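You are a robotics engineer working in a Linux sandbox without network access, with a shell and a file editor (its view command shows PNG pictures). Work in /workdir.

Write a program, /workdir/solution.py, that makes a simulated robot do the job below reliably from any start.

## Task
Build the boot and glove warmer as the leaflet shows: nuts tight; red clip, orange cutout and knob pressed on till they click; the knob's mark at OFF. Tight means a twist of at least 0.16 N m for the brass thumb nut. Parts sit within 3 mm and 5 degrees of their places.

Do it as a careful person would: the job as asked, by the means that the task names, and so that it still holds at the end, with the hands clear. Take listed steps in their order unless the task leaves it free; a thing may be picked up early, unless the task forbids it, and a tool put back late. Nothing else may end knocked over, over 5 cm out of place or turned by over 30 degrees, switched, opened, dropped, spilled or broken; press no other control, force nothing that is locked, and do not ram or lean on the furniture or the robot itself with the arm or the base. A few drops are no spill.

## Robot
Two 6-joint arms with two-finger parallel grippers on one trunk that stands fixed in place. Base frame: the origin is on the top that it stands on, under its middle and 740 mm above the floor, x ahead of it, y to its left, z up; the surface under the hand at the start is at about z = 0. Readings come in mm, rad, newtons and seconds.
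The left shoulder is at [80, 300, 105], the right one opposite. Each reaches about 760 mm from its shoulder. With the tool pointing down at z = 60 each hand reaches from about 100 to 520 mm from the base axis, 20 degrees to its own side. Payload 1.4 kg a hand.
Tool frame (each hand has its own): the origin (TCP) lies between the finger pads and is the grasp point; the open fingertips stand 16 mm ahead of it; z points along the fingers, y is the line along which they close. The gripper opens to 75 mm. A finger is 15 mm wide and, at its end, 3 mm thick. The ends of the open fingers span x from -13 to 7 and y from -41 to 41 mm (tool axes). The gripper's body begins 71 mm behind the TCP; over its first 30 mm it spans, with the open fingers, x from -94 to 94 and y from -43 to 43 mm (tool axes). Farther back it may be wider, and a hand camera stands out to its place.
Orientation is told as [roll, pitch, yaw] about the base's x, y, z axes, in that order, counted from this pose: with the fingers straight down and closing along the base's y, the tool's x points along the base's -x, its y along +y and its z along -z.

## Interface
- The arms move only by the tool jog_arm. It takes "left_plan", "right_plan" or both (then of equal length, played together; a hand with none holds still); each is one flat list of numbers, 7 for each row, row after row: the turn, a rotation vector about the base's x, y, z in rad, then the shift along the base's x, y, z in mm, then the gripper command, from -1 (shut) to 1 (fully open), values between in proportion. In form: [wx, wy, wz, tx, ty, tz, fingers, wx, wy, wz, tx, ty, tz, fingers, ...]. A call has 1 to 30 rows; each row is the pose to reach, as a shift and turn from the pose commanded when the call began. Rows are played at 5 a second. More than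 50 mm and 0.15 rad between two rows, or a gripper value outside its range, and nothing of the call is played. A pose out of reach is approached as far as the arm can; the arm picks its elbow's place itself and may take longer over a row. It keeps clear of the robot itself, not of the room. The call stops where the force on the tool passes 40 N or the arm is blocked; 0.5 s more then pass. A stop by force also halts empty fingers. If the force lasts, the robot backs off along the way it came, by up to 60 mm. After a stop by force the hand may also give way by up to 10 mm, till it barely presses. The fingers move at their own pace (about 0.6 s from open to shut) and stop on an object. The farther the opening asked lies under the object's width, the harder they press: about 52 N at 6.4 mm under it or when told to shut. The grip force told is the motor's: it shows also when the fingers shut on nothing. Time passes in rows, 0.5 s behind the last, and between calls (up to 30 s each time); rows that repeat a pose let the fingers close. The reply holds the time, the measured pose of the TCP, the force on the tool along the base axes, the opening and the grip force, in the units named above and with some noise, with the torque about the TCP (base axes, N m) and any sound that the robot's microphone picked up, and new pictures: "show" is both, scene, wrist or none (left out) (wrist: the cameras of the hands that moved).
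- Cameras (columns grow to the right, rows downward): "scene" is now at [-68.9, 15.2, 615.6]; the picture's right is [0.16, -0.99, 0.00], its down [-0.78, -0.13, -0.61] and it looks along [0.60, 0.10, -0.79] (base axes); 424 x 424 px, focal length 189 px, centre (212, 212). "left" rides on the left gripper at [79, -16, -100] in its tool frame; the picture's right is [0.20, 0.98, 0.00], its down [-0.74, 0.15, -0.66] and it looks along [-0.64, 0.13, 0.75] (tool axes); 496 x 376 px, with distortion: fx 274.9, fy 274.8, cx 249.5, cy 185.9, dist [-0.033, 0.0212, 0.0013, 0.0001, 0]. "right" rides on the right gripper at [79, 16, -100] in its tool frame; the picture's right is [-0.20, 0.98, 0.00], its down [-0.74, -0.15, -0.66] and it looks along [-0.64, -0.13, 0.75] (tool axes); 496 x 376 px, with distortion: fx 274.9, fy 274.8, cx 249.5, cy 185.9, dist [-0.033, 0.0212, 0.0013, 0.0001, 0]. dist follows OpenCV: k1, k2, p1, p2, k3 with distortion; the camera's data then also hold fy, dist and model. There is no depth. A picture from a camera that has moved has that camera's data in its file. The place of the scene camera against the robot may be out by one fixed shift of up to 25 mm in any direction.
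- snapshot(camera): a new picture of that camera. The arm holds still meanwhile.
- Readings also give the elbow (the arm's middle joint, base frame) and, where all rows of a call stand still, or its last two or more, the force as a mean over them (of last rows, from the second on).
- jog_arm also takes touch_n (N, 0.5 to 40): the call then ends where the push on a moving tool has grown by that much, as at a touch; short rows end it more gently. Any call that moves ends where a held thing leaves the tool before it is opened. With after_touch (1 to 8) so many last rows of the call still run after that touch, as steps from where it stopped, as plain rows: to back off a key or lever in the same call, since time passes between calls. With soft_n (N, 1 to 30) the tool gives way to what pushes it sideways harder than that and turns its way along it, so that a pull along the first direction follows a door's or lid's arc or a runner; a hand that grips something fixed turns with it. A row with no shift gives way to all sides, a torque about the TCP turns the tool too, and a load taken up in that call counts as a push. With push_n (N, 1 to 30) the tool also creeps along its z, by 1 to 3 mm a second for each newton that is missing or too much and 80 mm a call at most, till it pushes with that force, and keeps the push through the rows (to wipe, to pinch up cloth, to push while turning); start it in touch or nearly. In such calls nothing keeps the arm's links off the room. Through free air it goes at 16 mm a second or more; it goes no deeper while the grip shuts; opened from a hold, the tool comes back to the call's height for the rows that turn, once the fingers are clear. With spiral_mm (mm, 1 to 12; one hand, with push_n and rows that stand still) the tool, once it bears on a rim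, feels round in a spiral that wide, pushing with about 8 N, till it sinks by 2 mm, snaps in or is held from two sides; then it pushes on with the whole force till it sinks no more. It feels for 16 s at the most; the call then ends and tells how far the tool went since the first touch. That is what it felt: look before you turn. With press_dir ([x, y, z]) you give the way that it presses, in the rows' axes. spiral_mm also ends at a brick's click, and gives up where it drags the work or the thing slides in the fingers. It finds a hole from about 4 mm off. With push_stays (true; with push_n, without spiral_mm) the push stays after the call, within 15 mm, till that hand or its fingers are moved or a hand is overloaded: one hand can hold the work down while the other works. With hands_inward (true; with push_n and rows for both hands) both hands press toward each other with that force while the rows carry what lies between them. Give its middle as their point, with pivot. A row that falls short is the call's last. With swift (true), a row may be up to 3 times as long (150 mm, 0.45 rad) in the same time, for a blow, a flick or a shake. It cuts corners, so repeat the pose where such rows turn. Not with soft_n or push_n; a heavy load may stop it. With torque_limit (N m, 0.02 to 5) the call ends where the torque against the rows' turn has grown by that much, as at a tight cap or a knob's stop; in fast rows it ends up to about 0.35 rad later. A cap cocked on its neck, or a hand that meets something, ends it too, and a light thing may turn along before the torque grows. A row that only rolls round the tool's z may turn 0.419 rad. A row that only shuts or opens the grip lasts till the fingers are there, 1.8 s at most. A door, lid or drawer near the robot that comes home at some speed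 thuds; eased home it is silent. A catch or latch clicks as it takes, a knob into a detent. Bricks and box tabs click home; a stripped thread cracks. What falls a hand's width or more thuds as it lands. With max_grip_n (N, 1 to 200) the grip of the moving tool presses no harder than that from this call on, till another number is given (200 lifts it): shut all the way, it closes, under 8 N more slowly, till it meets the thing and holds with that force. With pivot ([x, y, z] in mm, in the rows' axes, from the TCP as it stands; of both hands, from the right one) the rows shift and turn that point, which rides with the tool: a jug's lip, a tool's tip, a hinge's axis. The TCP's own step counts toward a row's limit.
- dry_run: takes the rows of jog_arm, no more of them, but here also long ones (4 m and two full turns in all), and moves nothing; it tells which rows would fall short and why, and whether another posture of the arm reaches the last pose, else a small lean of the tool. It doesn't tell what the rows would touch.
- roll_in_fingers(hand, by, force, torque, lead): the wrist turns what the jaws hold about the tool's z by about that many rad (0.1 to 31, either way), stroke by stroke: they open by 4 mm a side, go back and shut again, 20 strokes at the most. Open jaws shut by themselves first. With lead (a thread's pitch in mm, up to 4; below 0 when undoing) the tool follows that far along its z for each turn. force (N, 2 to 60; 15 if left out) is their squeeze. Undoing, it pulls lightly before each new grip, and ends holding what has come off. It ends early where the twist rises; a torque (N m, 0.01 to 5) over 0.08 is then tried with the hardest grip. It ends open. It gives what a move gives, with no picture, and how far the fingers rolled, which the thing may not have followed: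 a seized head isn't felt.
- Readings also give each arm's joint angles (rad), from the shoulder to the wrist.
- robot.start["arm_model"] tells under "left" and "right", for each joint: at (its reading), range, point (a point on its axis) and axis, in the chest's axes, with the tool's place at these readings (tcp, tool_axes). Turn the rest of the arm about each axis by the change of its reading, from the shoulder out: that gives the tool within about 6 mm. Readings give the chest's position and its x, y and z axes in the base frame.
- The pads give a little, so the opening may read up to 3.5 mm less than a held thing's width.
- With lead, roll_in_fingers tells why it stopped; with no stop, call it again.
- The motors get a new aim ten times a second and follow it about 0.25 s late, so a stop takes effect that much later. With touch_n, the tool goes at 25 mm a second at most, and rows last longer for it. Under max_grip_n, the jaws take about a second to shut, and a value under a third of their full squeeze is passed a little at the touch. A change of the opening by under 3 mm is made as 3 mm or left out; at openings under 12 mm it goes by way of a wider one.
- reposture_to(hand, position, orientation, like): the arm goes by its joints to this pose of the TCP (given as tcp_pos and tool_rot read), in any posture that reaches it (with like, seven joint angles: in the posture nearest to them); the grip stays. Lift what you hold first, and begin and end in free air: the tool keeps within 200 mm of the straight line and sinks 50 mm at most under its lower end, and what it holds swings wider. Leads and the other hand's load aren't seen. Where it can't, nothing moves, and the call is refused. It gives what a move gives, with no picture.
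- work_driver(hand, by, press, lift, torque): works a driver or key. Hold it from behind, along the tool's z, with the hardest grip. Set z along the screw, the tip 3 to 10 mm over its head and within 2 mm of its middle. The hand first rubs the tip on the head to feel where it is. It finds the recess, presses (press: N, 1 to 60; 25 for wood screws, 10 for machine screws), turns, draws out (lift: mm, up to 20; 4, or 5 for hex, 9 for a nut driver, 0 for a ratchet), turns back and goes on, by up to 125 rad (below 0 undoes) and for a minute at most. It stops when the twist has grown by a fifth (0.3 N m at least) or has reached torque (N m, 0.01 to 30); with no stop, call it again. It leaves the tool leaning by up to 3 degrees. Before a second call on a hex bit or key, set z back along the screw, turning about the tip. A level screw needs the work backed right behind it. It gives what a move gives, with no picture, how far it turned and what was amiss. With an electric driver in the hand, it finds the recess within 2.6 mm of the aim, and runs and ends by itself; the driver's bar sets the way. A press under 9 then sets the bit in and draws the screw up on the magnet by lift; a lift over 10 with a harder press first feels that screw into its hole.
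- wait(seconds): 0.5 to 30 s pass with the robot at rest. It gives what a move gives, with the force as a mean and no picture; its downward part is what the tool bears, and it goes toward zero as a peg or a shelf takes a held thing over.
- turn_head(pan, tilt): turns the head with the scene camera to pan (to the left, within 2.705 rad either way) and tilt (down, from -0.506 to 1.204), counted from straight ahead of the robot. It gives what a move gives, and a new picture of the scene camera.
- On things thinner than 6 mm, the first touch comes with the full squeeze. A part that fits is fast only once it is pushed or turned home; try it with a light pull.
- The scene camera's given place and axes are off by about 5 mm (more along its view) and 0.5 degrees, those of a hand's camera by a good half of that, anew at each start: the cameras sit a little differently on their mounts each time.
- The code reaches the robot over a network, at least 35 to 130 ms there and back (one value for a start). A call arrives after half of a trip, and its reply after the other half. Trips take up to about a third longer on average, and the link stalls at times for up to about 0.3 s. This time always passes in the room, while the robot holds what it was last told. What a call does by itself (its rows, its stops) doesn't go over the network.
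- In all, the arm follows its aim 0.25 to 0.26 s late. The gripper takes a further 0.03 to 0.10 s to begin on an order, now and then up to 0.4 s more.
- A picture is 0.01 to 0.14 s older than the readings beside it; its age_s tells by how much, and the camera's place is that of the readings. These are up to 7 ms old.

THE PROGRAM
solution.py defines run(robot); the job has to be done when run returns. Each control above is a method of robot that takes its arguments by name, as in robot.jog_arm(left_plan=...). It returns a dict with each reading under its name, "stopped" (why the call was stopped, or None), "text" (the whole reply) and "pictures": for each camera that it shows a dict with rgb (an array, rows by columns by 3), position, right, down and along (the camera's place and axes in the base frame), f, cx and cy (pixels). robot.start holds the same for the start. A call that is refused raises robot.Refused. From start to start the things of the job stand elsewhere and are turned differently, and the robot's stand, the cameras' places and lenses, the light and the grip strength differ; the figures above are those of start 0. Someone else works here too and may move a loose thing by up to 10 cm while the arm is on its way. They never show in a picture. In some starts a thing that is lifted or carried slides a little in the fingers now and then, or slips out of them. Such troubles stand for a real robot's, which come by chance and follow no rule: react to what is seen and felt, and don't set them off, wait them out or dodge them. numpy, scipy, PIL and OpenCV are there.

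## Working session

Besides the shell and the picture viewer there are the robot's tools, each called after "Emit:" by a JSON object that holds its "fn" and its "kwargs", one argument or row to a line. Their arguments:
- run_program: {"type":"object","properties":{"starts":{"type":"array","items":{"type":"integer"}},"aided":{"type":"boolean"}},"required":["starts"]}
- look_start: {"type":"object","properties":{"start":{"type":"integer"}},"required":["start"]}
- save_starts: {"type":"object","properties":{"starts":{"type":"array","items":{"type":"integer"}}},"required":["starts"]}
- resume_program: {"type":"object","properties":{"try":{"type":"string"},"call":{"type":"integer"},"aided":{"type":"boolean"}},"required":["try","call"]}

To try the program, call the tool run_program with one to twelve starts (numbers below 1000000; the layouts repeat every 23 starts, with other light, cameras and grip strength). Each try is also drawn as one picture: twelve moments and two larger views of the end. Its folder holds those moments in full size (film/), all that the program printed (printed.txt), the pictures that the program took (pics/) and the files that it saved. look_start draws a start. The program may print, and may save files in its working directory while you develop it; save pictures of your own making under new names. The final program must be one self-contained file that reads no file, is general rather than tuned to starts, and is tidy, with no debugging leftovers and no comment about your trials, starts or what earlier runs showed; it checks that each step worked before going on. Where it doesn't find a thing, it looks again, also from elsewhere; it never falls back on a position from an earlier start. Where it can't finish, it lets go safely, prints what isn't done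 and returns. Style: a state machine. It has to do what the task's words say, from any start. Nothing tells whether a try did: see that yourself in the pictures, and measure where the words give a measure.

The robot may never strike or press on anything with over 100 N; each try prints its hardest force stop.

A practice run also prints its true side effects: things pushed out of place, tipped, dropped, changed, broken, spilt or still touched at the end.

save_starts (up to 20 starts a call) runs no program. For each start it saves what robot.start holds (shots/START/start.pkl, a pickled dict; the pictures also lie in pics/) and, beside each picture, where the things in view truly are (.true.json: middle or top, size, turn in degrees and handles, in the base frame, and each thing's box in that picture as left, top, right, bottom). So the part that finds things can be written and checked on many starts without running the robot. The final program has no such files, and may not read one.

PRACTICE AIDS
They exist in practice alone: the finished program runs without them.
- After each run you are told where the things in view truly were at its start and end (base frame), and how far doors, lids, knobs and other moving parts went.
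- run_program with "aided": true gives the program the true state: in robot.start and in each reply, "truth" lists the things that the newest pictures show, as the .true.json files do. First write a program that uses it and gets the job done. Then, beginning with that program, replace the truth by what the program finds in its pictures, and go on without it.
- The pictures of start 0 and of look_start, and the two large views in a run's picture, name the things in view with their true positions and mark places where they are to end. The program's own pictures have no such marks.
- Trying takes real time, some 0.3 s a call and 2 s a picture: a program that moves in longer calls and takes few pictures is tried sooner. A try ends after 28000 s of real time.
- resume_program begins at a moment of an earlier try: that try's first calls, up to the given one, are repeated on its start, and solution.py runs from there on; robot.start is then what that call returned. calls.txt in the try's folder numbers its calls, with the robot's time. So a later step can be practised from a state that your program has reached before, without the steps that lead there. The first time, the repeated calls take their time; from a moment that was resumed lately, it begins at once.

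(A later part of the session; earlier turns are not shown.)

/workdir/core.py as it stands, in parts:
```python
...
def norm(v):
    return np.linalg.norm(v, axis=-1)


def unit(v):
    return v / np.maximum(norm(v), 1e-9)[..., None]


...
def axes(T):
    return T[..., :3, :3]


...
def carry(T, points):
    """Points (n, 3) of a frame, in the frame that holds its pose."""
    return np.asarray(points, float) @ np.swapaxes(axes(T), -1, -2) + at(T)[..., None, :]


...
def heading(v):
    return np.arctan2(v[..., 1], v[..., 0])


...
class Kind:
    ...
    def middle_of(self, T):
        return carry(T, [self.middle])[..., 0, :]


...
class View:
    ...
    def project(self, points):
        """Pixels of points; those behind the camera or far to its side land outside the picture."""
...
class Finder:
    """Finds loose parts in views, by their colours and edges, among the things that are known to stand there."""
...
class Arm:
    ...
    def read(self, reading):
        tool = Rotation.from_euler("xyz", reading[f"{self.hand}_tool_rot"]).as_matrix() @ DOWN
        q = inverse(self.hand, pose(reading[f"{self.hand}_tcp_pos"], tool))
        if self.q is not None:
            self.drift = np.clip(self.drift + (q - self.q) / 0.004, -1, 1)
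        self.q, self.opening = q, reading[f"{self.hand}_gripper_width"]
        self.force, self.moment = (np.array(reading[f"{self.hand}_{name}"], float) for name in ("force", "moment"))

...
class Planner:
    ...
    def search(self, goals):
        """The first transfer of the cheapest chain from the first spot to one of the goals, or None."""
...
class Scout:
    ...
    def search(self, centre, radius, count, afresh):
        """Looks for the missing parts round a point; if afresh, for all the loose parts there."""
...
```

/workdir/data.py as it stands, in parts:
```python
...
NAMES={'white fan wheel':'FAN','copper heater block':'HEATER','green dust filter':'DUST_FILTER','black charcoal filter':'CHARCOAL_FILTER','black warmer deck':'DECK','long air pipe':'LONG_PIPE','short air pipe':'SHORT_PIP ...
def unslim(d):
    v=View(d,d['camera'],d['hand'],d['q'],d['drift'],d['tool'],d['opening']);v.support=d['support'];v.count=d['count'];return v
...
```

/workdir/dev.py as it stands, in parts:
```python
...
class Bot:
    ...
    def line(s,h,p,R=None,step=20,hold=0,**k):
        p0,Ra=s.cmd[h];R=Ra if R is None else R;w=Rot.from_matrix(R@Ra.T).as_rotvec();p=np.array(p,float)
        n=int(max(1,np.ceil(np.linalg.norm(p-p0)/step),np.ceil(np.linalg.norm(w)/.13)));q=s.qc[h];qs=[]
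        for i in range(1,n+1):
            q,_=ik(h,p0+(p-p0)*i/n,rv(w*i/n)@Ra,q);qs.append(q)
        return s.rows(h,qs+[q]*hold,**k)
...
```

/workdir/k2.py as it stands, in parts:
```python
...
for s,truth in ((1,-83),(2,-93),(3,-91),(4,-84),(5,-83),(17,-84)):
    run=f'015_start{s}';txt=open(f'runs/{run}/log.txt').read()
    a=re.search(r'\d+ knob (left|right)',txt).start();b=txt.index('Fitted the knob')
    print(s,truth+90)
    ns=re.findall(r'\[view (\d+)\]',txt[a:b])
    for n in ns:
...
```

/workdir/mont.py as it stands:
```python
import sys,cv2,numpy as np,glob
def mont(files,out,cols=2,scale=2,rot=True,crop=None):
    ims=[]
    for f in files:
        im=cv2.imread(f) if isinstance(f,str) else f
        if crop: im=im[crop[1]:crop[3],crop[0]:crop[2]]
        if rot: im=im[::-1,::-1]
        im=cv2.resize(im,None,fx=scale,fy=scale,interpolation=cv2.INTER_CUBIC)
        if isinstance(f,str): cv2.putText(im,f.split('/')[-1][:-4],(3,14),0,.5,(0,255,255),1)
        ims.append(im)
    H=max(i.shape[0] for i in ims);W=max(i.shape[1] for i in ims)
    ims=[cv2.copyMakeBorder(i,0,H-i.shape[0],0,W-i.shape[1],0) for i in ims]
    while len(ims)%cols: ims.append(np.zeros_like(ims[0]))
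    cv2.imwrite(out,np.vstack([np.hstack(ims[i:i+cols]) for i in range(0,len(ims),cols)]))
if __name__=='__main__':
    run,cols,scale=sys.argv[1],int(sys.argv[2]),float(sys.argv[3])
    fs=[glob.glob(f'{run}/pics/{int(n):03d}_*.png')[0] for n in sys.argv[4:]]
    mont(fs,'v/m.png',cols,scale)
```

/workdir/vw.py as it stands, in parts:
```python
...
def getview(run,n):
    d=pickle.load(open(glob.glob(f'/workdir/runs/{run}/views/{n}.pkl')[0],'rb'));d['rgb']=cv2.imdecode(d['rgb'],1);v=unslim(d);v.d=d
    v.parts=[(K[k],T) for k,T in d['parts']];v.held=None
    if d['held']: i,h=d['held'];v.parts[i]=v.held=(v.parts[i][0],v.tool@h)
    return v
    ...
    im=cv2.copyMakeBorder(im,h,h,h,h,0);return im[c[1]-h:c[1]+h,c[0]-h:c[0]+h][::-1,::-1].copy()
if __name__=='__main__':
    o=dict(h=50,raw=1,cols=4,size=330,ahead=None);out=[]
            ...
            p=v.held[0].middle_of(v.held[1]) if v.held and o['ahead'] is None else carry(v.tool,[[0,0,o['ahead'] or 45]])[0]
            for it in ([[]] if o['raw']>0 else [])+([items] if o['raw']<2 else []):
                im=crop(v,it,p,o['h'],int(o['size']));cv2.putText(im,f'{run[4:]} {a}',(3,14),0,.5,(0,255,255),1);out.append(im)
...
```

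```bash
cd /workdir && cat > k3.py <<'EOF'
"""profile images (r,z) of round parts from approach views"""
from vw import *
import re
def approach_views(kind):
    for d in sorted(glob.glob('runs/015_start*')):
        run=d[5:];L=open(d+'/log.txt').read().splitlines();cur=None
        for i,l in enumerate(L):
            m=re.match(r' *\d+ ([a-z ]+) (left|right) c',l)
            if m: cur=m.group(1)
            if ' near ' in l and cur==kind.name:
                n=re.search(r'view (\d+)',L[i-1]).group(1)
                nxt=None
                if i+5<len(L) and 'closed' in L[i+3] and 'view' in L[i+4]: nxt=re.search(r'view (\d+)',L[i+4]).group(1)
                yield run,n,nxt
def profile(v,T,kind,rs,zs,near,others):
    eye=carry(inv(T),[v.eye])[0];h=heading(eye)+(0 if near else np.pi)+rad(np.linspace(-50,50,15))
    R,Zz,H=np.meshgrid(rs,zs,h);P=carry(T,np.stack([R*np.cos(H),R*np.sin(H),Zz],-1).reshape(-1,3))
    t=np.stack([-np.sin(H),np.cos(H),0*H],-1).reshape(-1,3)@axes(T).T
    px=v.project(P);al=unit(v.project(P+.01*t)-px);n=np.c_[-al[:,1],al[:,0]]
    g=px.reshape(-1,15,2).astype(np.float32)
    s=sum(cv2.remap(x,g,None,cv2.INTER_CUBIC)*n.reshape(-1,15,2)[...,k,None] for k,x in enumerate(v.slopes))
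    s=np.sqrt((s**2).mean(-1)).mean(1).reshape(len(zs),len(rs))
    return s/np.percentile(s,99)
if __name__=='__main__':
  out=[]
  for name in sys.argv[1:]:
    kind=getattr(core,name);rs=np.arange(0.3*kind.size[0]/2,kind.size[0]/2+3,.1);zs=np.arange(kind.size[2]+3,-3,-.1)
    acc=[[],[]];el=[]
    for run,n,nxt in approach_views(kind):
        v=getview(run,n);items=[(k,T) for k,T in v.parts if k is kind]
        T=min(items,key=lambda i:norm(at(i[1])-at(v.tool)))[1]
        if T[2,2]<.99 and not(T[2,2]<-.99 and len(kind.alike)>24): continue
        if T[2,2]<0: T=T@kind.alike[24]
        oth=[(k.solid,U) for k,U in v.parts if U is not T]
        T=Finder([v],oth+[(BOARD,HERE)],BARE,np.random.default_rng(0)).near(kind,T)
        if T is None or T[2,2]<.999: continue
        e=v.eye-kind.middle_of(T);el.append(round(np.degrees(np.arcsin(e[2]/norm(e)))))
        for near in (0,1): acc[near].append(profile(v,T,kind,rs,zs,near,oth))
    print(name,el)
    for near in (0,1):
        a=np.mean(acc[near],0);im=cv2.applyColorMap((255*a/a.max()).astype(np.uint8),cv2.COLORMAP_VIRIDIS);im=cv2.resize(im,None,fx=3,fy=3)
        for z in range(0,int(kind.size[2])+3,2): y=int((zs[0]-z)*30);cv2.line(im,(0,y),(im.shape[1],y),(255,255,255),1);cv2.putText(im,str(z),(0,y),0,.4,(255,255,255))
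        for r in range(int(rs[0])+1,int(rs[-1])+1): x=int((r-rs[0])*30);cv2.line(im,(x,0),(x,im.shape[0]),(200,200,200),1);cv2.putText(im,str(r),(x,12),0,.4,(255,255,255))
        out.append(im)
  H=max(i.shape[0] for i in out);cv2.imwrite('v/m.png',np.hstack([cv2.copyMakeBorder(i,0,H-i.shape[0],0,10,0) for i in out]))
EOF
python3 k3.py CLIP NUT
```

```text
Traceback (most recent call last):
  File "/workdir/k3.py", line 35, in <module>
    T=Finder([v],oth+[(BOARD,HERE)],BARE,np.random.default_rng(0)).near(kind,T)
  File "/workdir/core.py", line 1258, in near
    dbg('  near', [f"{g.score:.0f}/{g.fit[0].support:.2f}/{g.fit[1] / (g.fit[2] + 1):.2f}" for g in expected + others], deg(gap(T, kind.likest(best.T, T))))  #DEV
                                                                                                                        ^^^
NameError: name 'deg' is not defined. Did you mean: 'dbg'?
```

View /workdir/v/m.png

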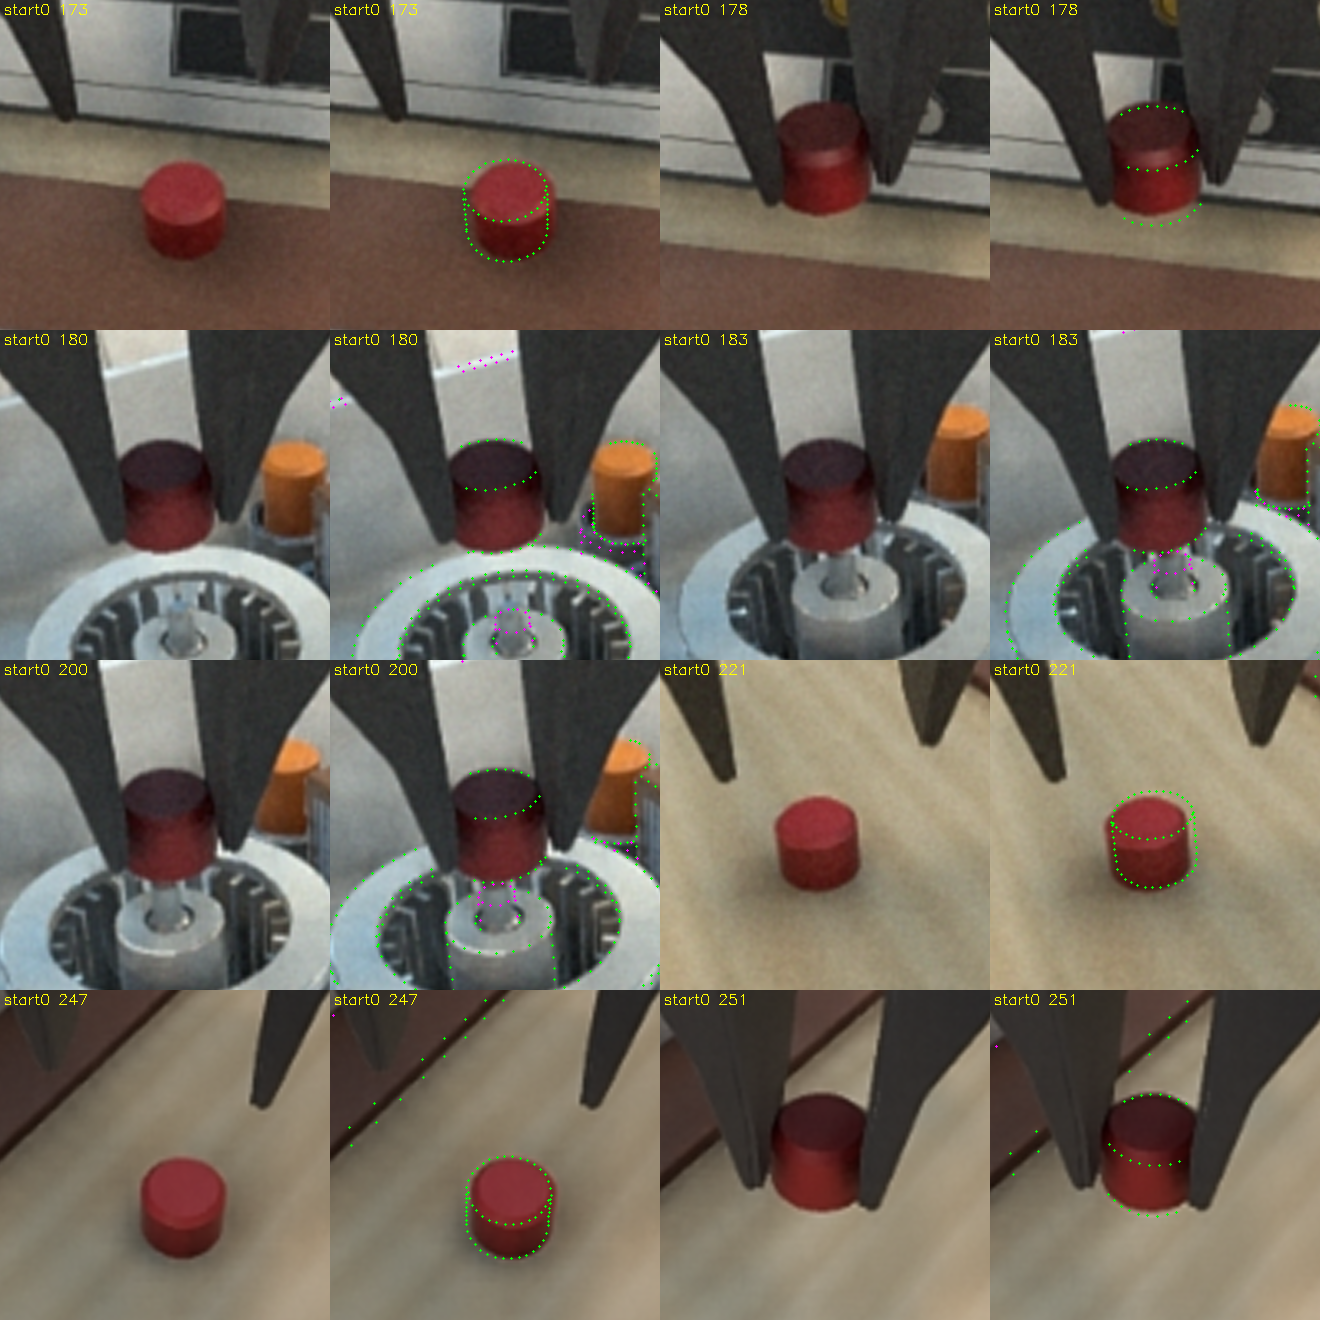

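```bash
cd /workdir && sed -i 's/^def unslim/core.deg=deg=lambda g:np.r_[np.degrees(g[:3]),g[3:]]\ndef unslim/' data.py && python3 k3.py CLIP NUT
```

```text
CLIP [49, 38, 56, 43, 60, 47, 46, 37, 46, 37, 45, 36, 46, 36, 45, 37, 45, 37, 45, 37, 45, 38, 45, 37, 45, 37, 45, 37, 45, 37, 45, 37, 45, 36, 45, 37, 45, 36, 45, 37, 45, 35, 56, 39, 42, 56]
NUT [72, 75, 78, 32, 33, 8, 56, 55, 71, 75, 48, 48, 27, 56, 55, 78, 40]
```

View /workdir/v/m.png

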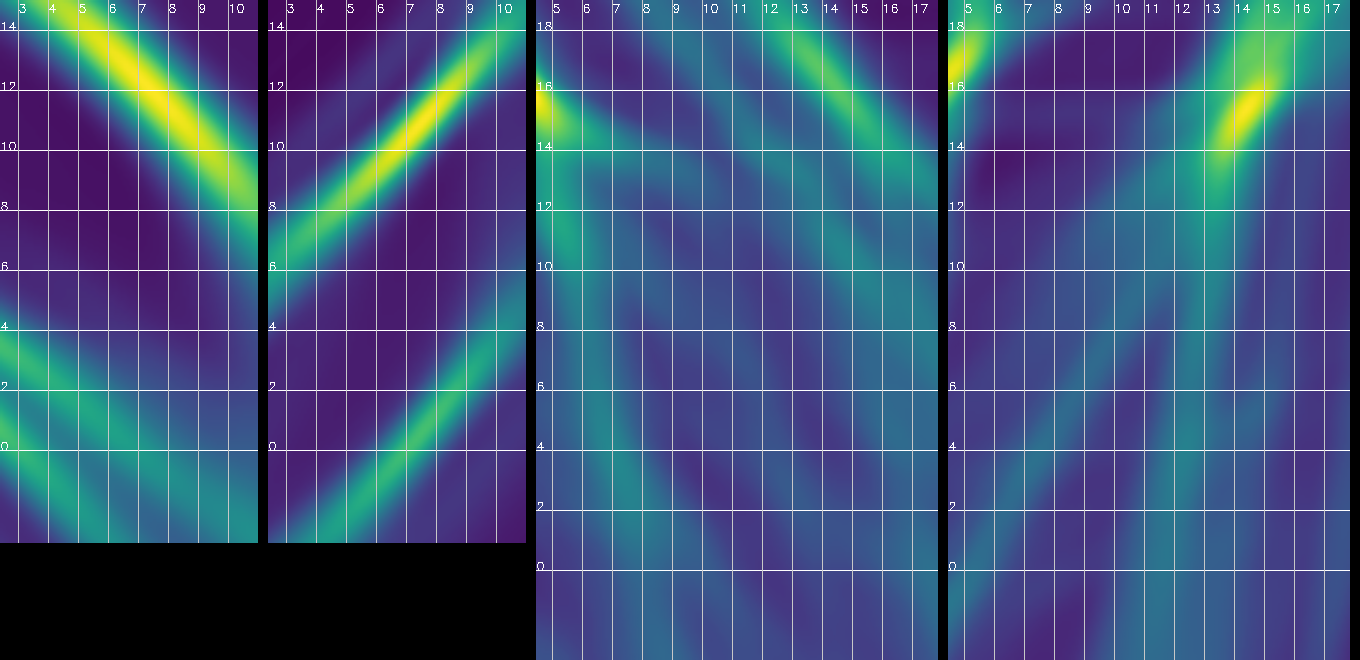

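```bash
cd /workdir && awk '/Fitted the short pipe/{f++} f==1' runs/015_start1/log.txt | head -60 | cut -c1-150; for s in 2 4 5; do echo; awk '/Fitted the short pipe/{f++} f==1' runs/015_start$s/log.txt | grep -E "pipe (l|r)|view|hold |under" | head -12 | cut -c1-150; done
```

```text
Fitted the short pipe.
 1241 == choose call 653
 1241 short pipe left c4.4 w26 t8>8 [111. 366.   6.]>[-41. -52.  72.] hold[-9. -0. 57.]
 1247   [view 656]
 1247   near ['1396/0.75/0.73', '1579/0.76/0.81', '1300/0.76/0.69', '1390/0.72/0.76', '616/0.35/0.51'] [ 0.1  0.1  0.  -0.9  0.4  0.5]
 1251   trim [ 0.1 -0.2  0.2  0.8  0.8  1.5]
 1252   trim [ 0.1 -0.3  0.   0.9  0.4  1.2]
 1253   closed 24.6 26 [-0.1  0.2 -0.  -0.6 -0.3 -0.8]
 1254   [view 662]
 1254   hold 0.65 56 [-0.9 -0.1 -0.1 -0.2  0.6 -0.7] slid 0.72 58 [-1.1 -0.5 -0.2  0.4  0.6 -1.6]
 1254 == deliver call 662
 1261   [view 665]
 1261   case 0.73 482 [ 0.3  0.1 -0.2 -0.1 -0.6  0. ] sight 0.9 203
 1261   under 0.76 353 [-0.  -0.2  0.1 -0.1 -0.3  0. ]
 1261   hold 0.78 69 [-0.3 -1.4 -0.  -0.7 -0.  -0.3] slid 0.79 72 [-0.4 -1.5 -0.1 -0.5 -0.  -0.6]
 1266   [view 668]
 1266   case 0.7 473 [ 0.3  0.1 -0.1 -0.4 -0.1 -0.4] sight 0.91 181
 1266   under 0.75 357 [-0.1 -0.2  0.2 -0.1 -0.4  0.1]
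 1266   hold 0.74 69 [-0.2 -1.4 -0.  -0.7 -0.1 -0.3] slid 0.76 74 [-0.3 -1.5 -0.  -0.6 -0.1 -0.5]
 1266   hover [ 0.2 -0.1 -0.3 -1.7 -0.3 24.2] [0. 0. 0.]
 1270   seek [ 0.4  0.1  0.  -0.4  0.3 18.3] [ 0.9 -0.8  2.5]
 1270   [view 670]
 1270   case 0.7 466 [ 0.3  0.2 -0.3 -0.6 -0.5 -0.6] sight 0.89 182
 1270   under 0.74 344 [-0.1 -0.2  0.2 -0.2 -0.5  0.1]
 1270   hold 0.78 78 [-0.5 -1.7 -0.1 -0.8 -0.   0.2] slid 0.77 70 [-0.4 -1.6 -0.1 -1.   0.   0.8]
 1270   touching [ 0.7  0.3  0.  -0.1  0.6 19.2]
 1274   hover [-0.1  0.2  0.1 -0.6  0.7 24.2] [0. 0. 0.]
 1276   seek [ 0.3  0.3  0.6  0.3  0.5 18.9] [ 2.4 -0.3  3.6]
 1276   [view 673]
 1276   case 0.7 472 [ 0.4  0.1 -0.2 -0.2  0.2 -0.4] sight 0.9 174
 1276   under 0.74 348 [-0.2 -0.2  0.2 -0.1 -0.3  0.1]
 1276   hold 0.69 73 [-0.4 -1.5 -0.1 -0.8 -0.  -0.1] slid 0.75 69 [-0.4 -1.6 -0.1 -1.3  0.1  1.2]
 1276   touching [-0.   0.3  0.6 -0.1 -0.2 19.5]
 1280   hover [ 0.2  0.6  0.  -1.   0.3 20.8] [0. 0. 0.]
 1283   seek [ 0.1  0.3  0.2 -0.1  0.1 19.3] [ 1.2 -1.1  2.8]
 1286   hover [-0.2 -0.1 -0.1  0.5 -0.1 25.5] [0.3 0.4 0. ]
 1289   seek [ 0.2  0.4  0.4  0.3  0.7 19.3] [0.3 0.6 1.7]
 1292   [view 679]
 1292   case 0.69 461 [ 0.2  0.1 -0.2 -0.5 -0.7  0. ] sight 0.89 181
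 1292   under 0.73 343 [-0.2 -0.2  0.2 -0.2 -0.5  0.1]
 1292   hold 0.67 72 [-0.4 -1.3 -0.1 -0.5 -0.1 -0. ] slid 0.75 68 [-0.3 -1.5 -0.1 -1.1  0.   1.1]
 1292   hover [-0.   0.2  0.2 -0.2  0.3 19.6] [-0.6 -0.1  0. ]
 1296   seek [ 0.2  0.1  0.3 -0.3  1.3 19. ] [ 1.  -0.5  0.8]
 1299   hover [ 0.1 -0.1 -0.1 -0.3  0.5 25.5] [ 0.7 -0.4  0. ]
 1302   seek [ 0.5  0.2  0.4  0.8  1.1 19. ] [ 1.7 -0.2  4.2]
 1306   hover [-0.  -0.2 -0.  -0.1  0.5 25.6] [-0.2  0.9  0. ]
 1308   seek [ 0.2  0.4  0.1 -0.7  0.8 19.1] [-0.2  0.   0.4]
 1312   hover [-0.1 -0.1 -0.1 -0.2 -1.1 25.5] [-0.5 -0.9  0. ]
 1315   seek [ 0.6  0.1  0.5 -0.4  0.7 18.8] [2.2 0.3 2.3]
 1318   [view 688]
 1318   case 0.7 469 [ 0.2  0.1 -0.2 -0.5 -0.4 -0.4] sight 0.9 184
 1318   under 0.76 351 [-0.2 -0.2  0.2 -0.1 -0.5  0.1]
 1318   hold 0.71 75 [-0.4 -1.  -0.  -0.1 -0.1  0.1] slid 0.78 70 [-0.3 -1.2 -0.  -0.6 -0.1  1.1]
 1318   hover [-0.4 -0.1  0.   0.8  0.  25.4] [1.  0.4 0. ]
 1321   seek [-0.   0.5  0.6  0.9  0.7 19. ] [ 2.6 -1.9  2.9]
 1325   hover [ 0.  -0.   0.2 -1.   0.5 24.4] [-1.1  0.5  0. ]
 1328   seek [ 0.  -0.   0.3  0.2  0.3 19. ] [ 1.7 -0.9  2.9]
 1331   hover [ 0.2  0.5  0.  -0.4 -1.  22.1] [ 0.5 -1.2  0. ]
 1334   seek [ 0.1  0.1  0.   0.2 -0.7 19.3] [2.9 0.  4. ]
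 1337   hover [-0.2 -0.2 -0.3  0.9  1.  25. ] [0.4 1.3 0. ]

 2606 short pipe left c3.6 w26 t15>15 [131. 112.   6.]>[-38. -52.  72.] hold[18. -0. 75.]
 2611   [view 1422]
 2618   [view 1428]
 2618   hold 0.68 84 [ 0.2  0.8 -0.   0.5 -0.5 -0.6] slid 0.67 84 [ 0.2  0.9 -0.   0.5 -0.5 -0.6]
 2622   [view 1430]
 2622   under 0.73 342 [ 0.  -0.   0.1 -0.1 -0.   0. ]
 2622   hold 0.77 85 [-0.2 -0.2  0.1  0.4 -0.4  0.4] slid 0.77 85 [-0.2 -0.1  0.1  0.3 -0.4  0.5]
 2627   [view 1433]
 2627   under 0.7 316 [ 0.  -0.   0.1 -0.  -0.   0. ]
 2627   hold 0.73 85 [-0.4 -0.2  0.1  0.3 -0.3  0.4] slid 0.72 85 [-0.4 -0.2  0.1  0.2 -0.3  0.6]
 2631   [view 1435]
 2631   under 0.73 317 [ 0.1 -0.   0.1 -0.  -0.   0. ]

 1316 short pipe left c6.9 w26 t8>7 [173. 414.   0.]>[-220.  195.   -0.] hold[-9. -0. 57.]
 1326   [view 708]
 1332   [view 713]
 1332   hold 0.66 66 [-0.2 -0.9 -0.  -1.1  0.9 -0.9] slid 0.68 67 [-0.3 -1.2 -0.  -0.9  0.8 -1.6]
 1342   [view 716]
 1342   hold 0.71 66 [ 0.  -0.8  0.  -1.   0.7 -0.8] slid 0.73 67 [-0.2 -1.1 -0.  -0.7  0.6 -1.5]
 1348   [view 721]
 1348 short pipe right c3.1 w26 t8>8 [-222.  195.    1.]>[-45. -51.  72.] hold[ 8. -0. 77.]
 1359   [view 725]
 1366   [view 731]
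 1366   hold 0.52 82 [ 0.1 -0.2 -0.  -0.4 -0.1  0.3] slid 0.53 84 [ 0.4  0.4 -0.1 -0.3 -0.3  1.2]
 1371   [view 733]

 1548 short pipe left c7.3 w26 t38>52 [ 82. 526.  13.]>[-41. -53.  72.] hold[-62.  -0.  56.]
 1557   [view 852]
 1564   [view 858]
 1564   hold 0.86 79 [-0.4 -0.  -0.5 -0.1  0.9 -1.2] slid 0.89 80 [-0.4  0.1 -0.5  0.6  0.7 -2. ]
 1574   [view 861]
 1574   under 0.78 429 [-0.   0.2  0.1  0.1 -0.1 -0. ]
 1574   hold 0.82 79 [-0.4 -0.1 -0.5 -0.2  0.9 -1.1] slid 0.8 81 [ 0.3 -1.4  0.3 -0.7 -0.8 -3.9]
 1579   [view 864]
 1579   under 0.75 490 [-0.   0.   0.1  0.1 -0.1 -0.1]
 1579   hold 0.8 80 [-0.4  0.1 -0.6  0.2  1.  -0.8] slid 0.8 80 [ 0.2 -0.8  0.1 -0.1 -0.6 -3. ]
 1607   [view 881]
 1607   under 0.81 493 [-0.  -0.   0.1  0.  -0.1 -0.1]
```

```bash
cd /workdir && cat >> vw.py <<'EOF'
EOF
sed -i "s/            for it in (\[\[\]\]/            if o.get('foot') and v.held: p=at(v.held[1])\n            for it in ([[]]/" vw.py && python3 vw.py 015_start1 662 668 670 679 015_start2 1433 1435 015_start4 733 736 h=36 size=330 cols=4 raw=1 foot=1 2>&1 | tail -1 ; awk '/Fitted the short pipe/{f++} f==1' runs/015_start4/log.txt | grep -E "view" | sed -n 7,10p
```

```text
 1371   [view 733]
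 1376   [view 736]
 1380   [view 738]
 1386   [view 741]
```

View /workdir/v/m.png

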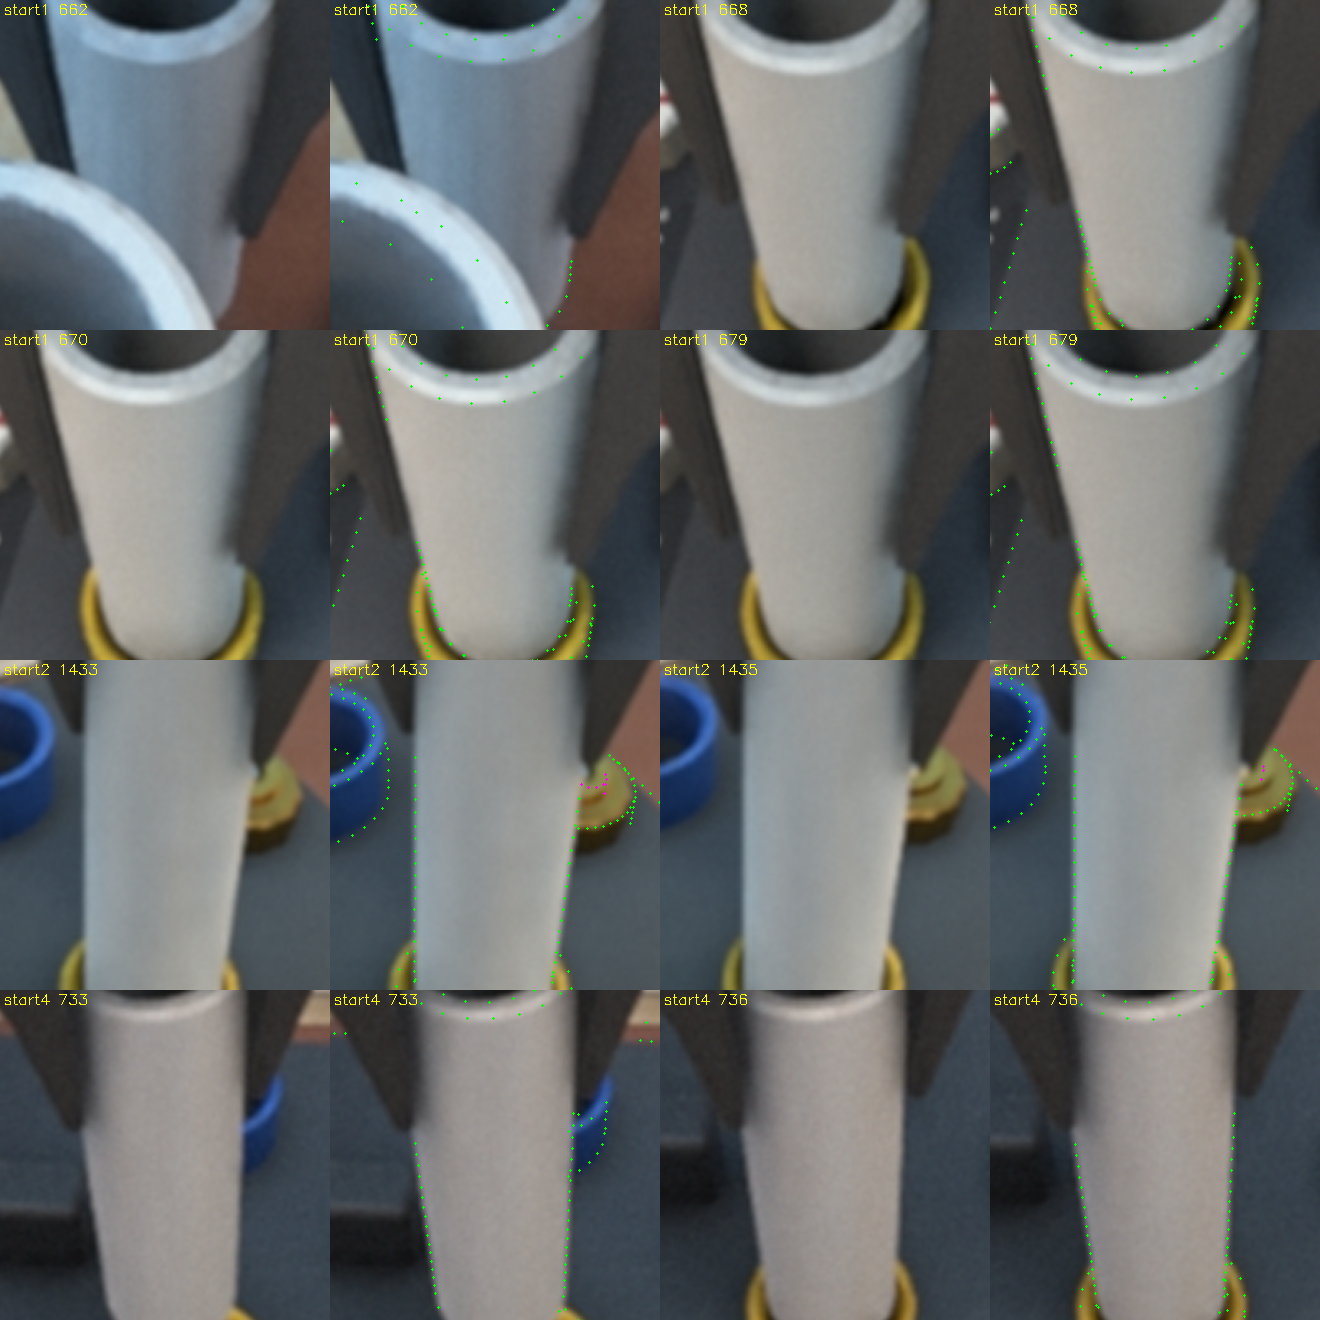

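```bash
cd /workdir && for s in 1 4; do awk '/Fitted the thumb nut/{f++} f==2' runs/015_start$s/log.txt | grep -E "seek|lower|push|eased|Fitted|seating|Setback" | awk '/seek/{l=$0;n++;next} {if(l)print n,l;l="";n=0;print}' | cut -c1-110 | head -75; done
```

```text
Fitted the thumb nut.
1  1216   seek [-0.   0.3  0.4 -0.7 -1.2 17.4] [ 1.3 -0.4  0.6]
 1218   lower [-0.1 -0.6  0.2 -0.5 -1.  14.7] [-0.7  1.2  3.9]
 1220   lower [-0.2 -0.7  0.3 -0.2 -1.1 13.9] [0.4 0.6 6.5]
 1222   push 4 [-0.  -0.1  0.4 -0.1 -0.9 14.3] [ 2.4 -1.4  4.2] []
 1223   push 8 [ 0.1 -0.1  0.2 -0.1 -0.5 13.6] [3.2 0.5 7.9] []
 1225   push 12 [ 0.1  0.2  0.2 -0.4 -0.8 11.7] [-0.8  0.3  9.3] []
 1227   push 12 [ 0.1  0.3  0.2 -0.3 -0.7 11. ] [ 0.2  1.2 11.6] []
 1229   push 16 [ 0.1  0.7  0.1 -0.4 -0.8  6.9] [ 1.1 -0.6 13.1] []
 1231   push 16 [ 0.1  0.5  0.3 -0.4 -0.4  2.2] [ 1.7 -1.1 12.7] []
 1232   push 16 [ 0.1  0.4  0.1 -0.4 -0.6 -1.1] [ 1.  0. 14.] []
 1234   push 16 [ 0.1  0.2  0.1 -0.3 -0.5 -1.3] [ 1.7 -0.6 14.6] []
 1236   push 20 [ 0.2  0.3  0.1 -0.5 -0.2 -1.6] [ 0.9 -0.5 18.1] []
 1237   eased [-0.  -0.1 -0.1 -0.8 -0.5 -0.2] [-3.4  0.8 -2.8]
 1241   seating 0.67 94 [-0.3 -0.2  0.  -0.1  0.1  1.2]
Fitted the short pipe.
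14  1353   seek [ 0.1  0.7  0.3  0.2 -1.  19. ] [2.9 0.1 4.3]
Setback: the short pipe didn't find its seat
14  1448   seek [ 0.2  0.2  0.1  1.   0.1 19.6] [2.7 0.2 3.7]
Setback: the short pipe didn't find its seat
14  1568   seek [ 0.2  0.5  0.5 -0.2  1.2 20.2] [ 0.6 -1.3  4.1]
Setback: the short pipe didn't find its seat
9  1631   seek [ 0.1  0.5  0.2 -0.4  0.  18. ] [ 1.6 -0.7  0.7]
 1632   lower [-0.1 -0.3  0.3 -0.3  0.6 16.1] [ 0.  -0.8  4.3]
 1634   lower [-0.2 -0.5  0.3 -0.2  0.5 15.3] [ 0.2 -0.2  4.3]
 1636   push 4 [-0.  -0.   0.3 -0.2  0.3 15.7] [-0.1 -0.5  2.3] []
 1638   push 8 [ 0.1  0.2  0.5 -0.4  0.4 14.5] [ 0.3 -0.1  6. ] []
 1640   push 12 [ 0.3  0.4  0.4 -0.6  0.7 12.2] [ 0.8 -0.6  9. ] []
 1641   push 12 [ 0.3  0.3  0.4 -0.8  0.4 11. ] [ 1.3  0.6 10.4] []
 1643   push 16 [ 0.6  1.   0.4 -0.9  0.5  4.7] [ 1.  -1.5 10.8] []
 1645   push 16 [ 0.5  0.8  0.1 -0.9  0.6 -0.6] [ 2.  -1.  11.6] []
 1647   push 16 [ 0.1  0.3 -0.  -1.   0.4 -1. ] [ 0.9 -0.1 14.9] []
 1648   push 20 [ 0.2  0.5  0.1 -1.2  0.4 -1.1] [ 1.6 -0.9 18.7] []
 1650   eased [-0.   0.2  0.1 -0.8  0.3  0.5] [ 0.  -0.7  0.5]
 1653   seating 0.69 94 [-0.2 -0.5  0.  -0.2 -0.   0.9]
Fitted the short pipe.
1  1683   seek [ 0.   0.5  0.4 -2.   1.  17.6] [ 4.4 -0.6  3.5]
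 1685   lower [-0.1 -0.4  0.3 -0.3  0.9 14.4] [ 0.5 -0.4  4.3]
 1686   lower [-0.1 -0.6  0.4 -0.4  0.7 13.4] [ 3.4 -1.1  7.4]
 1688   lower [-0.2 -0.7  0.3 -0.3  0.7 12.7] [0.9 0.1 7. ]
 1690   push 4 [-0.  -0.2  0.4 -0.1  1.  12.6] [-0.3  1.   2.4] []
 1692   push 8 [-0.1  0.2  0.4 -0.7  0.7 11.7] [-0.4  1.   5.7] []
 1694   push 12 [ 0.   0.6  0.3 -1.3  0.6  8.2] [ 1.7 -0.5  9.8] []
 1696   push 12 [-0.   0.7  0.4 -1.3  0.6  3.7] [ 1.2 -0.6  7.3] []
 1697   push 12 [-0.   0.6  0.5 -1.5  0.6 -0.2] [0.9 0.1 8.7] []
 1699   push 12 [-0.   0.4  0.4 -1.6  0.9 -2.2] [-1.2  1.   8.9] []
 1701   push 12 [-0.   0.4  0.3 -1.4  0.6 -2.1] [0.  0.6 9.9] []
 1703   push 16 [ 0.1  0.8  0.3 -2.2  0.8 -2.4] [ 1.3  0.4 14.5] []
 1704   push 20 [-0.1  1.   0.3 -3.7  0.4 -3.1] [ 1.9 -2.  18.1] []
 1706   eased [ 0.   0.1  0.3 -1.1  0.9 -0.4] [ 1.2 -1.2  0.7]
 1709   seating 0.76 146 [-0.1  0.1  0.  -0.1  0.1 -0.5]
Fitted the long pipe.
1  1744   seek [-0.4  0.5 -0.1 -2.4 -2.7 17.7] [1.3 0.1 2. ]
 1746   lower [-0.3 -0.6 -0.   1.7 -1.  15.4] [-0.9  0.9  3.9]
 1748   lower [-0.1 -1.   0.1  3.2  0.3 15. ] [ 0.3 -3.5  5.9]
 1750   push 4 [-0.1 -0.4  0.3  1.8 -0.9 14.9] [ 0.6 -2.8  3.9] []
 1752   push 8 [-0.2  0.   0.1 -0.1 -1.7 12. ] [-1.1  1.7  6.3] []
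 1753   push 8 [-0.3  0.   0.3  0.1 -1.9 11.5] [ 0.9 -1.7  9.3] []
 1755   push 12 [-0.1  0.5  0.2 -1.7 -1.3  7.5] [-0.4  0.3  9. ] []
 1757   push 12 [-0.1  0.6  0.3 -1.6 -1.7  3.2] [ 2.2 -3.8 11.1] []
 1759   push 12 [-0.3  0.6  0.2 -1.9 -2.  -1. ] [ 1.3 -3.5 10.9] []
 1760   push 12 [-0.3  0.6  0.1 -2.6 -1.4 -2.8] [ 0.3 -0.1  9. ] []
 1762   push 12 [-0.4  0.6 -0.  -2.5 -1.6 -2.9] [0.7 1.1 9.5] []
 1764   push 16 [-0.3  0.9  0.1 -3.5 -1.7 -3.6] [-0.1  0.2 14.8] []
 1766   push 20 [-0.4  1.2  0.1 -4.9 -2.3 -4.5] [-0.4  0.3 18.1] []
 1767   eased [-0.3 -0.1  0.6  0.1 -0.9  0.6] [-0.1 -0.5  0.3]
 1771   seating 0.93 149 [-0.1  0.5  0.  -0.1 -0.1  0.7]
Fitted the long pipe.
1  1798   seek [ 0.1  0.9  0.2 -0.5 -0.2 16.3] [ 3.1 -0.1  1.8]
 1799   lower [ 0.2  0.5  0.2 -0.6  0.   6.6] [ 1.  -0.4  0. ]
 1801   lower [-0.  -0.3  0.5 -0.2 -0.2  4. ] [ 1.4 -1.3  6.3]
 1803   lower [ 0.1 -0.2  0.3 -0.3  0.2  3.9] [ 1.1 -0.1  5. ]
 1805   push 4 [ 0.1 -0.   0.2 -0.4 -0.   4. ] [ 1.  -0.5  4. ] []
 1806   push 8 [-0.   0.1  0.5 -0.6  0.6  3.5] [ 1.9 -0.4  8.8] []
 1808   push 12 [ 0.   0.2  0.4 -0.7  0.4  3.3] [ 0.7 -0.9 11.8] []
Fitted the thumb nut.
1  1294   seek [-0.2  0.5  0.7 -0.8  0.4 17.3] [-0.1 -0.1  1.2]
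 1296   lower [ 0.   0.1  0.6 -0.8  0.7 14.1] [-0.2 -0.8  2.6]
 1298   lower [ 0.1 -0.3  0.5 -0.6  0.2 13.2] [-0.1  1.1  2.4]
 1300   push 4 [-0.   0.2  0.5 -0.6  0.6 13.1] [0.5 0.9 5. ] []
 1302   push 8 [-0.2  0.2  0.4 -1.1  0.6 12.2] [0.8 0.3 6.3] []
 1304   push 12 [-0.4  0.9  0.6 -0.8  0.1  5.8] [0.7 0.4 6.7] []
 1306   push 12 [-0.4  0.9  0.4 -1.3  0.1 -0.2] [0.4 0.9 8.4] []
 1307   push 12 [-0.2  0.5  0.5 -1.2  0.2 -0.6] [ 0.4  0.2 11.2] []
 1309   push 16 [-0.3  0.6  0.2 -0.9  0.4 -0.9] [ 2.8  2.  15.3] []
 1311   push 20 [-0.3  0.7  0.4 -1.1  0.4 -1.2] [ 1.3  1.3 18.1] []
 1312   eased [-0.1  0.3  0.3 -1.1  0.5  0.3] [-1.9 -1.  -1.2]
 1316   seating 0.71 94 [-0.5 -0.1  0.  -0.1 -0.   0.3]
Fitted the short pipe.
14  1463   seek [-0.1 -0.5  0.3  3.5 -0.  21.7] [2.3 0.7 4.1]
Setback: the short pipe didn't find its seat
9  1526   seek [-0.1  0.6  0.2 -0.6 -0.8 17.7] [1.6 0.4 1.3]
 1528   lower [ 0.1 -0.3  0.4 -0.6 -0.8 15.4] [ 1.8 -0.4  7.2]
 1530   lower [ 0.1 -0.5  0.3 -0.7 -0.4 14.5] [2.  0.1 8.6]
 1532   push 4 [-0.  -0.   0.3 -0.6 -0.5 14.9] [0.6 1.1 4. ] []
 1534   push 8 [-0.1  0.2  0.2 -0.4 -0.5 14.3] [0.2 0.6 7.5] []
 1535   push 12 [-0.1  0.4  0.3 -0.7 -0.6 12.6] [-0.7  1.3  9.8] []
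 1537   push 12 [-0.1  0.3  0.2 -1.  -0.7 11.9] [ 1.   0.6 11.5] []
 1539   push 16 [-0.2  1.1  0.3 -1.2 -0.7  7.9] [ 0.   0.1 11.9] []
 1541   push 16 [-0.2  0.8  0.2 -1.  -0.8  4.1] [ 0.9  0.1 13.4] []
 1542   push 16 [-0.1  1.   0.2 -1.3 -0.7 -0.1] [ 2.4  0.7 13.1] []
 1544   push 16 [-0.2  0.6  0.1 -1.2 -0.7 -0.7] [ 0.9  1.6 15.8] []
 1546   push 20 [-0.2  0.6  0.2 -1.3 -0.9 -0.9] [-0.4 -0.4 18.3] []
 1547   eased [ 0.   0.3  0.1 -1.  -0.4  0.5] [-1.9 -0.2 -0.5]
 1551   seating 0.83 97 [-0.  -0.4  0.  -0.  -0.   1.5]
Fitted the short pipe.
Setback: the long pipe is held awkwardly
1  1608   seek [-0.3  0.4  0.2 -0.7 -0.2 16.4] [2.2 1.9 3.4]
 1610   lower [ 0.2 -0.7  0.3  0.3  0.  13.8] [-1.3  0.8  5. ]
 1612   lower [ 0.2 -0.7  0.3  0.1  0.1 13.3] [1. 0. 5.]
 1614   push 4 [-0.  -0.1  0.3  0.3  0.4 13.2] [1.1 0.2 4.6] []
 1616   push 8 [-0.1  0.2  0.2 -0.4  0.3 11.1] [ 3.2  2.6 10. ] []
 1617   push 8 [-0.1  0.3  0.3 -0.7  0.2 10.5] [-0.3 -0.1  5.6] []
 1619   push 12 [-0.3  0.8  0.1 -0.9 -0.1  3.3] [ 2.9  1.9 11. ] []
 1621   push 12 [-0.3  0.6  0.1 -1.1 -0.5 -2.3] [-0.9 -0.6  7.8] []
 1623   push 12 [-0.2  0.5  0.1 -1.4 -0.  -2.3] [ 0.4  0.1 10.6] []
 1625   push 16 [-0.3  0.5 -0.  -1.5 -0.8 -2.8] [ 1.9  1.6 14.9] []
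 1627   push 20 [-0.3  0.8  0.  -3.  -1.1 -3.4] [ 1.6  0.9 18.8] []
 1628   eased [ 0.   0.1  0.2 -0.1  0.8 -0.9] [2.4 0.7 1.7]
 1632   seating 0.77 147 [-0.2  0.8 -0.  -0.2  0.  -0.6]
Fitted the long pipe.
Setback: the long pipe has moved
1  1667   seek [ 0.3  0.5  0.1 -1.1  0.8 15.4] [ 3.7 -9.5  7.1]
 1668   lower [-0.2 -0.3  0.3 -0.   1.2 13.5] [-1.6  5.6  1. ]
 1670   lower [-0.2 -0.5  0.6  1.3  1.6 12.9] [-0.8  4.3  2.8]
 1672   push 4 [ 0.2 -0.1  0.3  0.3  1.4 12.6] [-2.1  4.8  1.7] []
 1674   push 8 [ 0.4  0.2  0.3 -0.7  1.7 10.2] [-0.3  0.7  6.4] []
 1676   push 8 [ 0.4  0.1  0.2 -0.6  1.9  8.7] [-2.2  5.4  5.9] []
 1677   push 12 [ 1.1  0.5  0.2 -1.8  3.6  2.2] [-0.5  3.9  9.3] []
 1679   push 12 [ 0.9  0.5  0.  -2.3  3.1 -4.8] [ 1.2 -3.9 13.1] []
 1681   push 12 [ 1.1  0.5  0.1 -1.9  3.8 -6.7] [-1.5  4.2 10.1] []
 1683   push 12 [ 1.   0.5  0.  -2.3  3.5 -6.4] [ 0.9  0.2 11.9] []
 1685   push 16 [ 1.4  0.7  0.  -2.7  4.4 -8.2] [ 0.6 -2.7 16.4] []
 1687   push 16 [ 1.4  0.7 -0.1 -2.4  4.  -8.2] [ 1.7 -1.7 17.1] []
 1688   push 20 [  2.    1.   -0.3  -3.9   5.3 -11.9] [-0.9  4.  17.5] []
 1690   push 20 [  2.    1.2  -0.3  -4.4   5.4 -11.9] [ 3.2 -3.5 20.6] []
 1692   eased [ 0.2  0.1  0.2 -0.1  0.9  0. ] [ 2.4 -5.1  1.8]
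 1696   seating 0.79 95 [ 0.6  1.1  0.   0.1 -0.1  1.1]
Fitted the long pipe.
1  1730   seek [-0.7  1.1  0.4 -1.4 -0.3 13.8] [2.4 1.1 2.8]
 1732   lower [-0.3  0.7  0.3 -1.4  0.   4. ] [ 2.   0.3 -0.1]
 1733   lower [ 0.1  0.   0.6 -1.7 -0.1  3.7] [0.3 0.2 5.1]
 1735   push 4 [ 0.1  0.2  0.4 -1.5 -0.3  3.8] [0.3 1.2 4.9] []
 1737   push 8 [-0.1  0.4  0.3 -1.4 -0.2  3.6] [ 2.5  2.  10.6] []
 1739   push 12 [-0.2  0.4  0.3 -1.7 -0.7  3.2] [ 0.9  1.  12.5] []
 1741   push 16 [-0.2  0.3  0.2 -1.7 -0.8  2.9] [ 1.   1.9 16.8] []
 1742   push 20 [-0.3  0.4  0.2 -1.8 -1.   2.6] [ 0.8  0.7 20.8] []
 1744   eased [-0.   0.1  0.3 -1.5 -0.5  4. ] [ 0.6 -0.8  0.9]
 1747   seating 0.7 66 [-0.5 -0.4  0.1 -0.   0.1  4.3]
Fitted the yellow nozzle.
```

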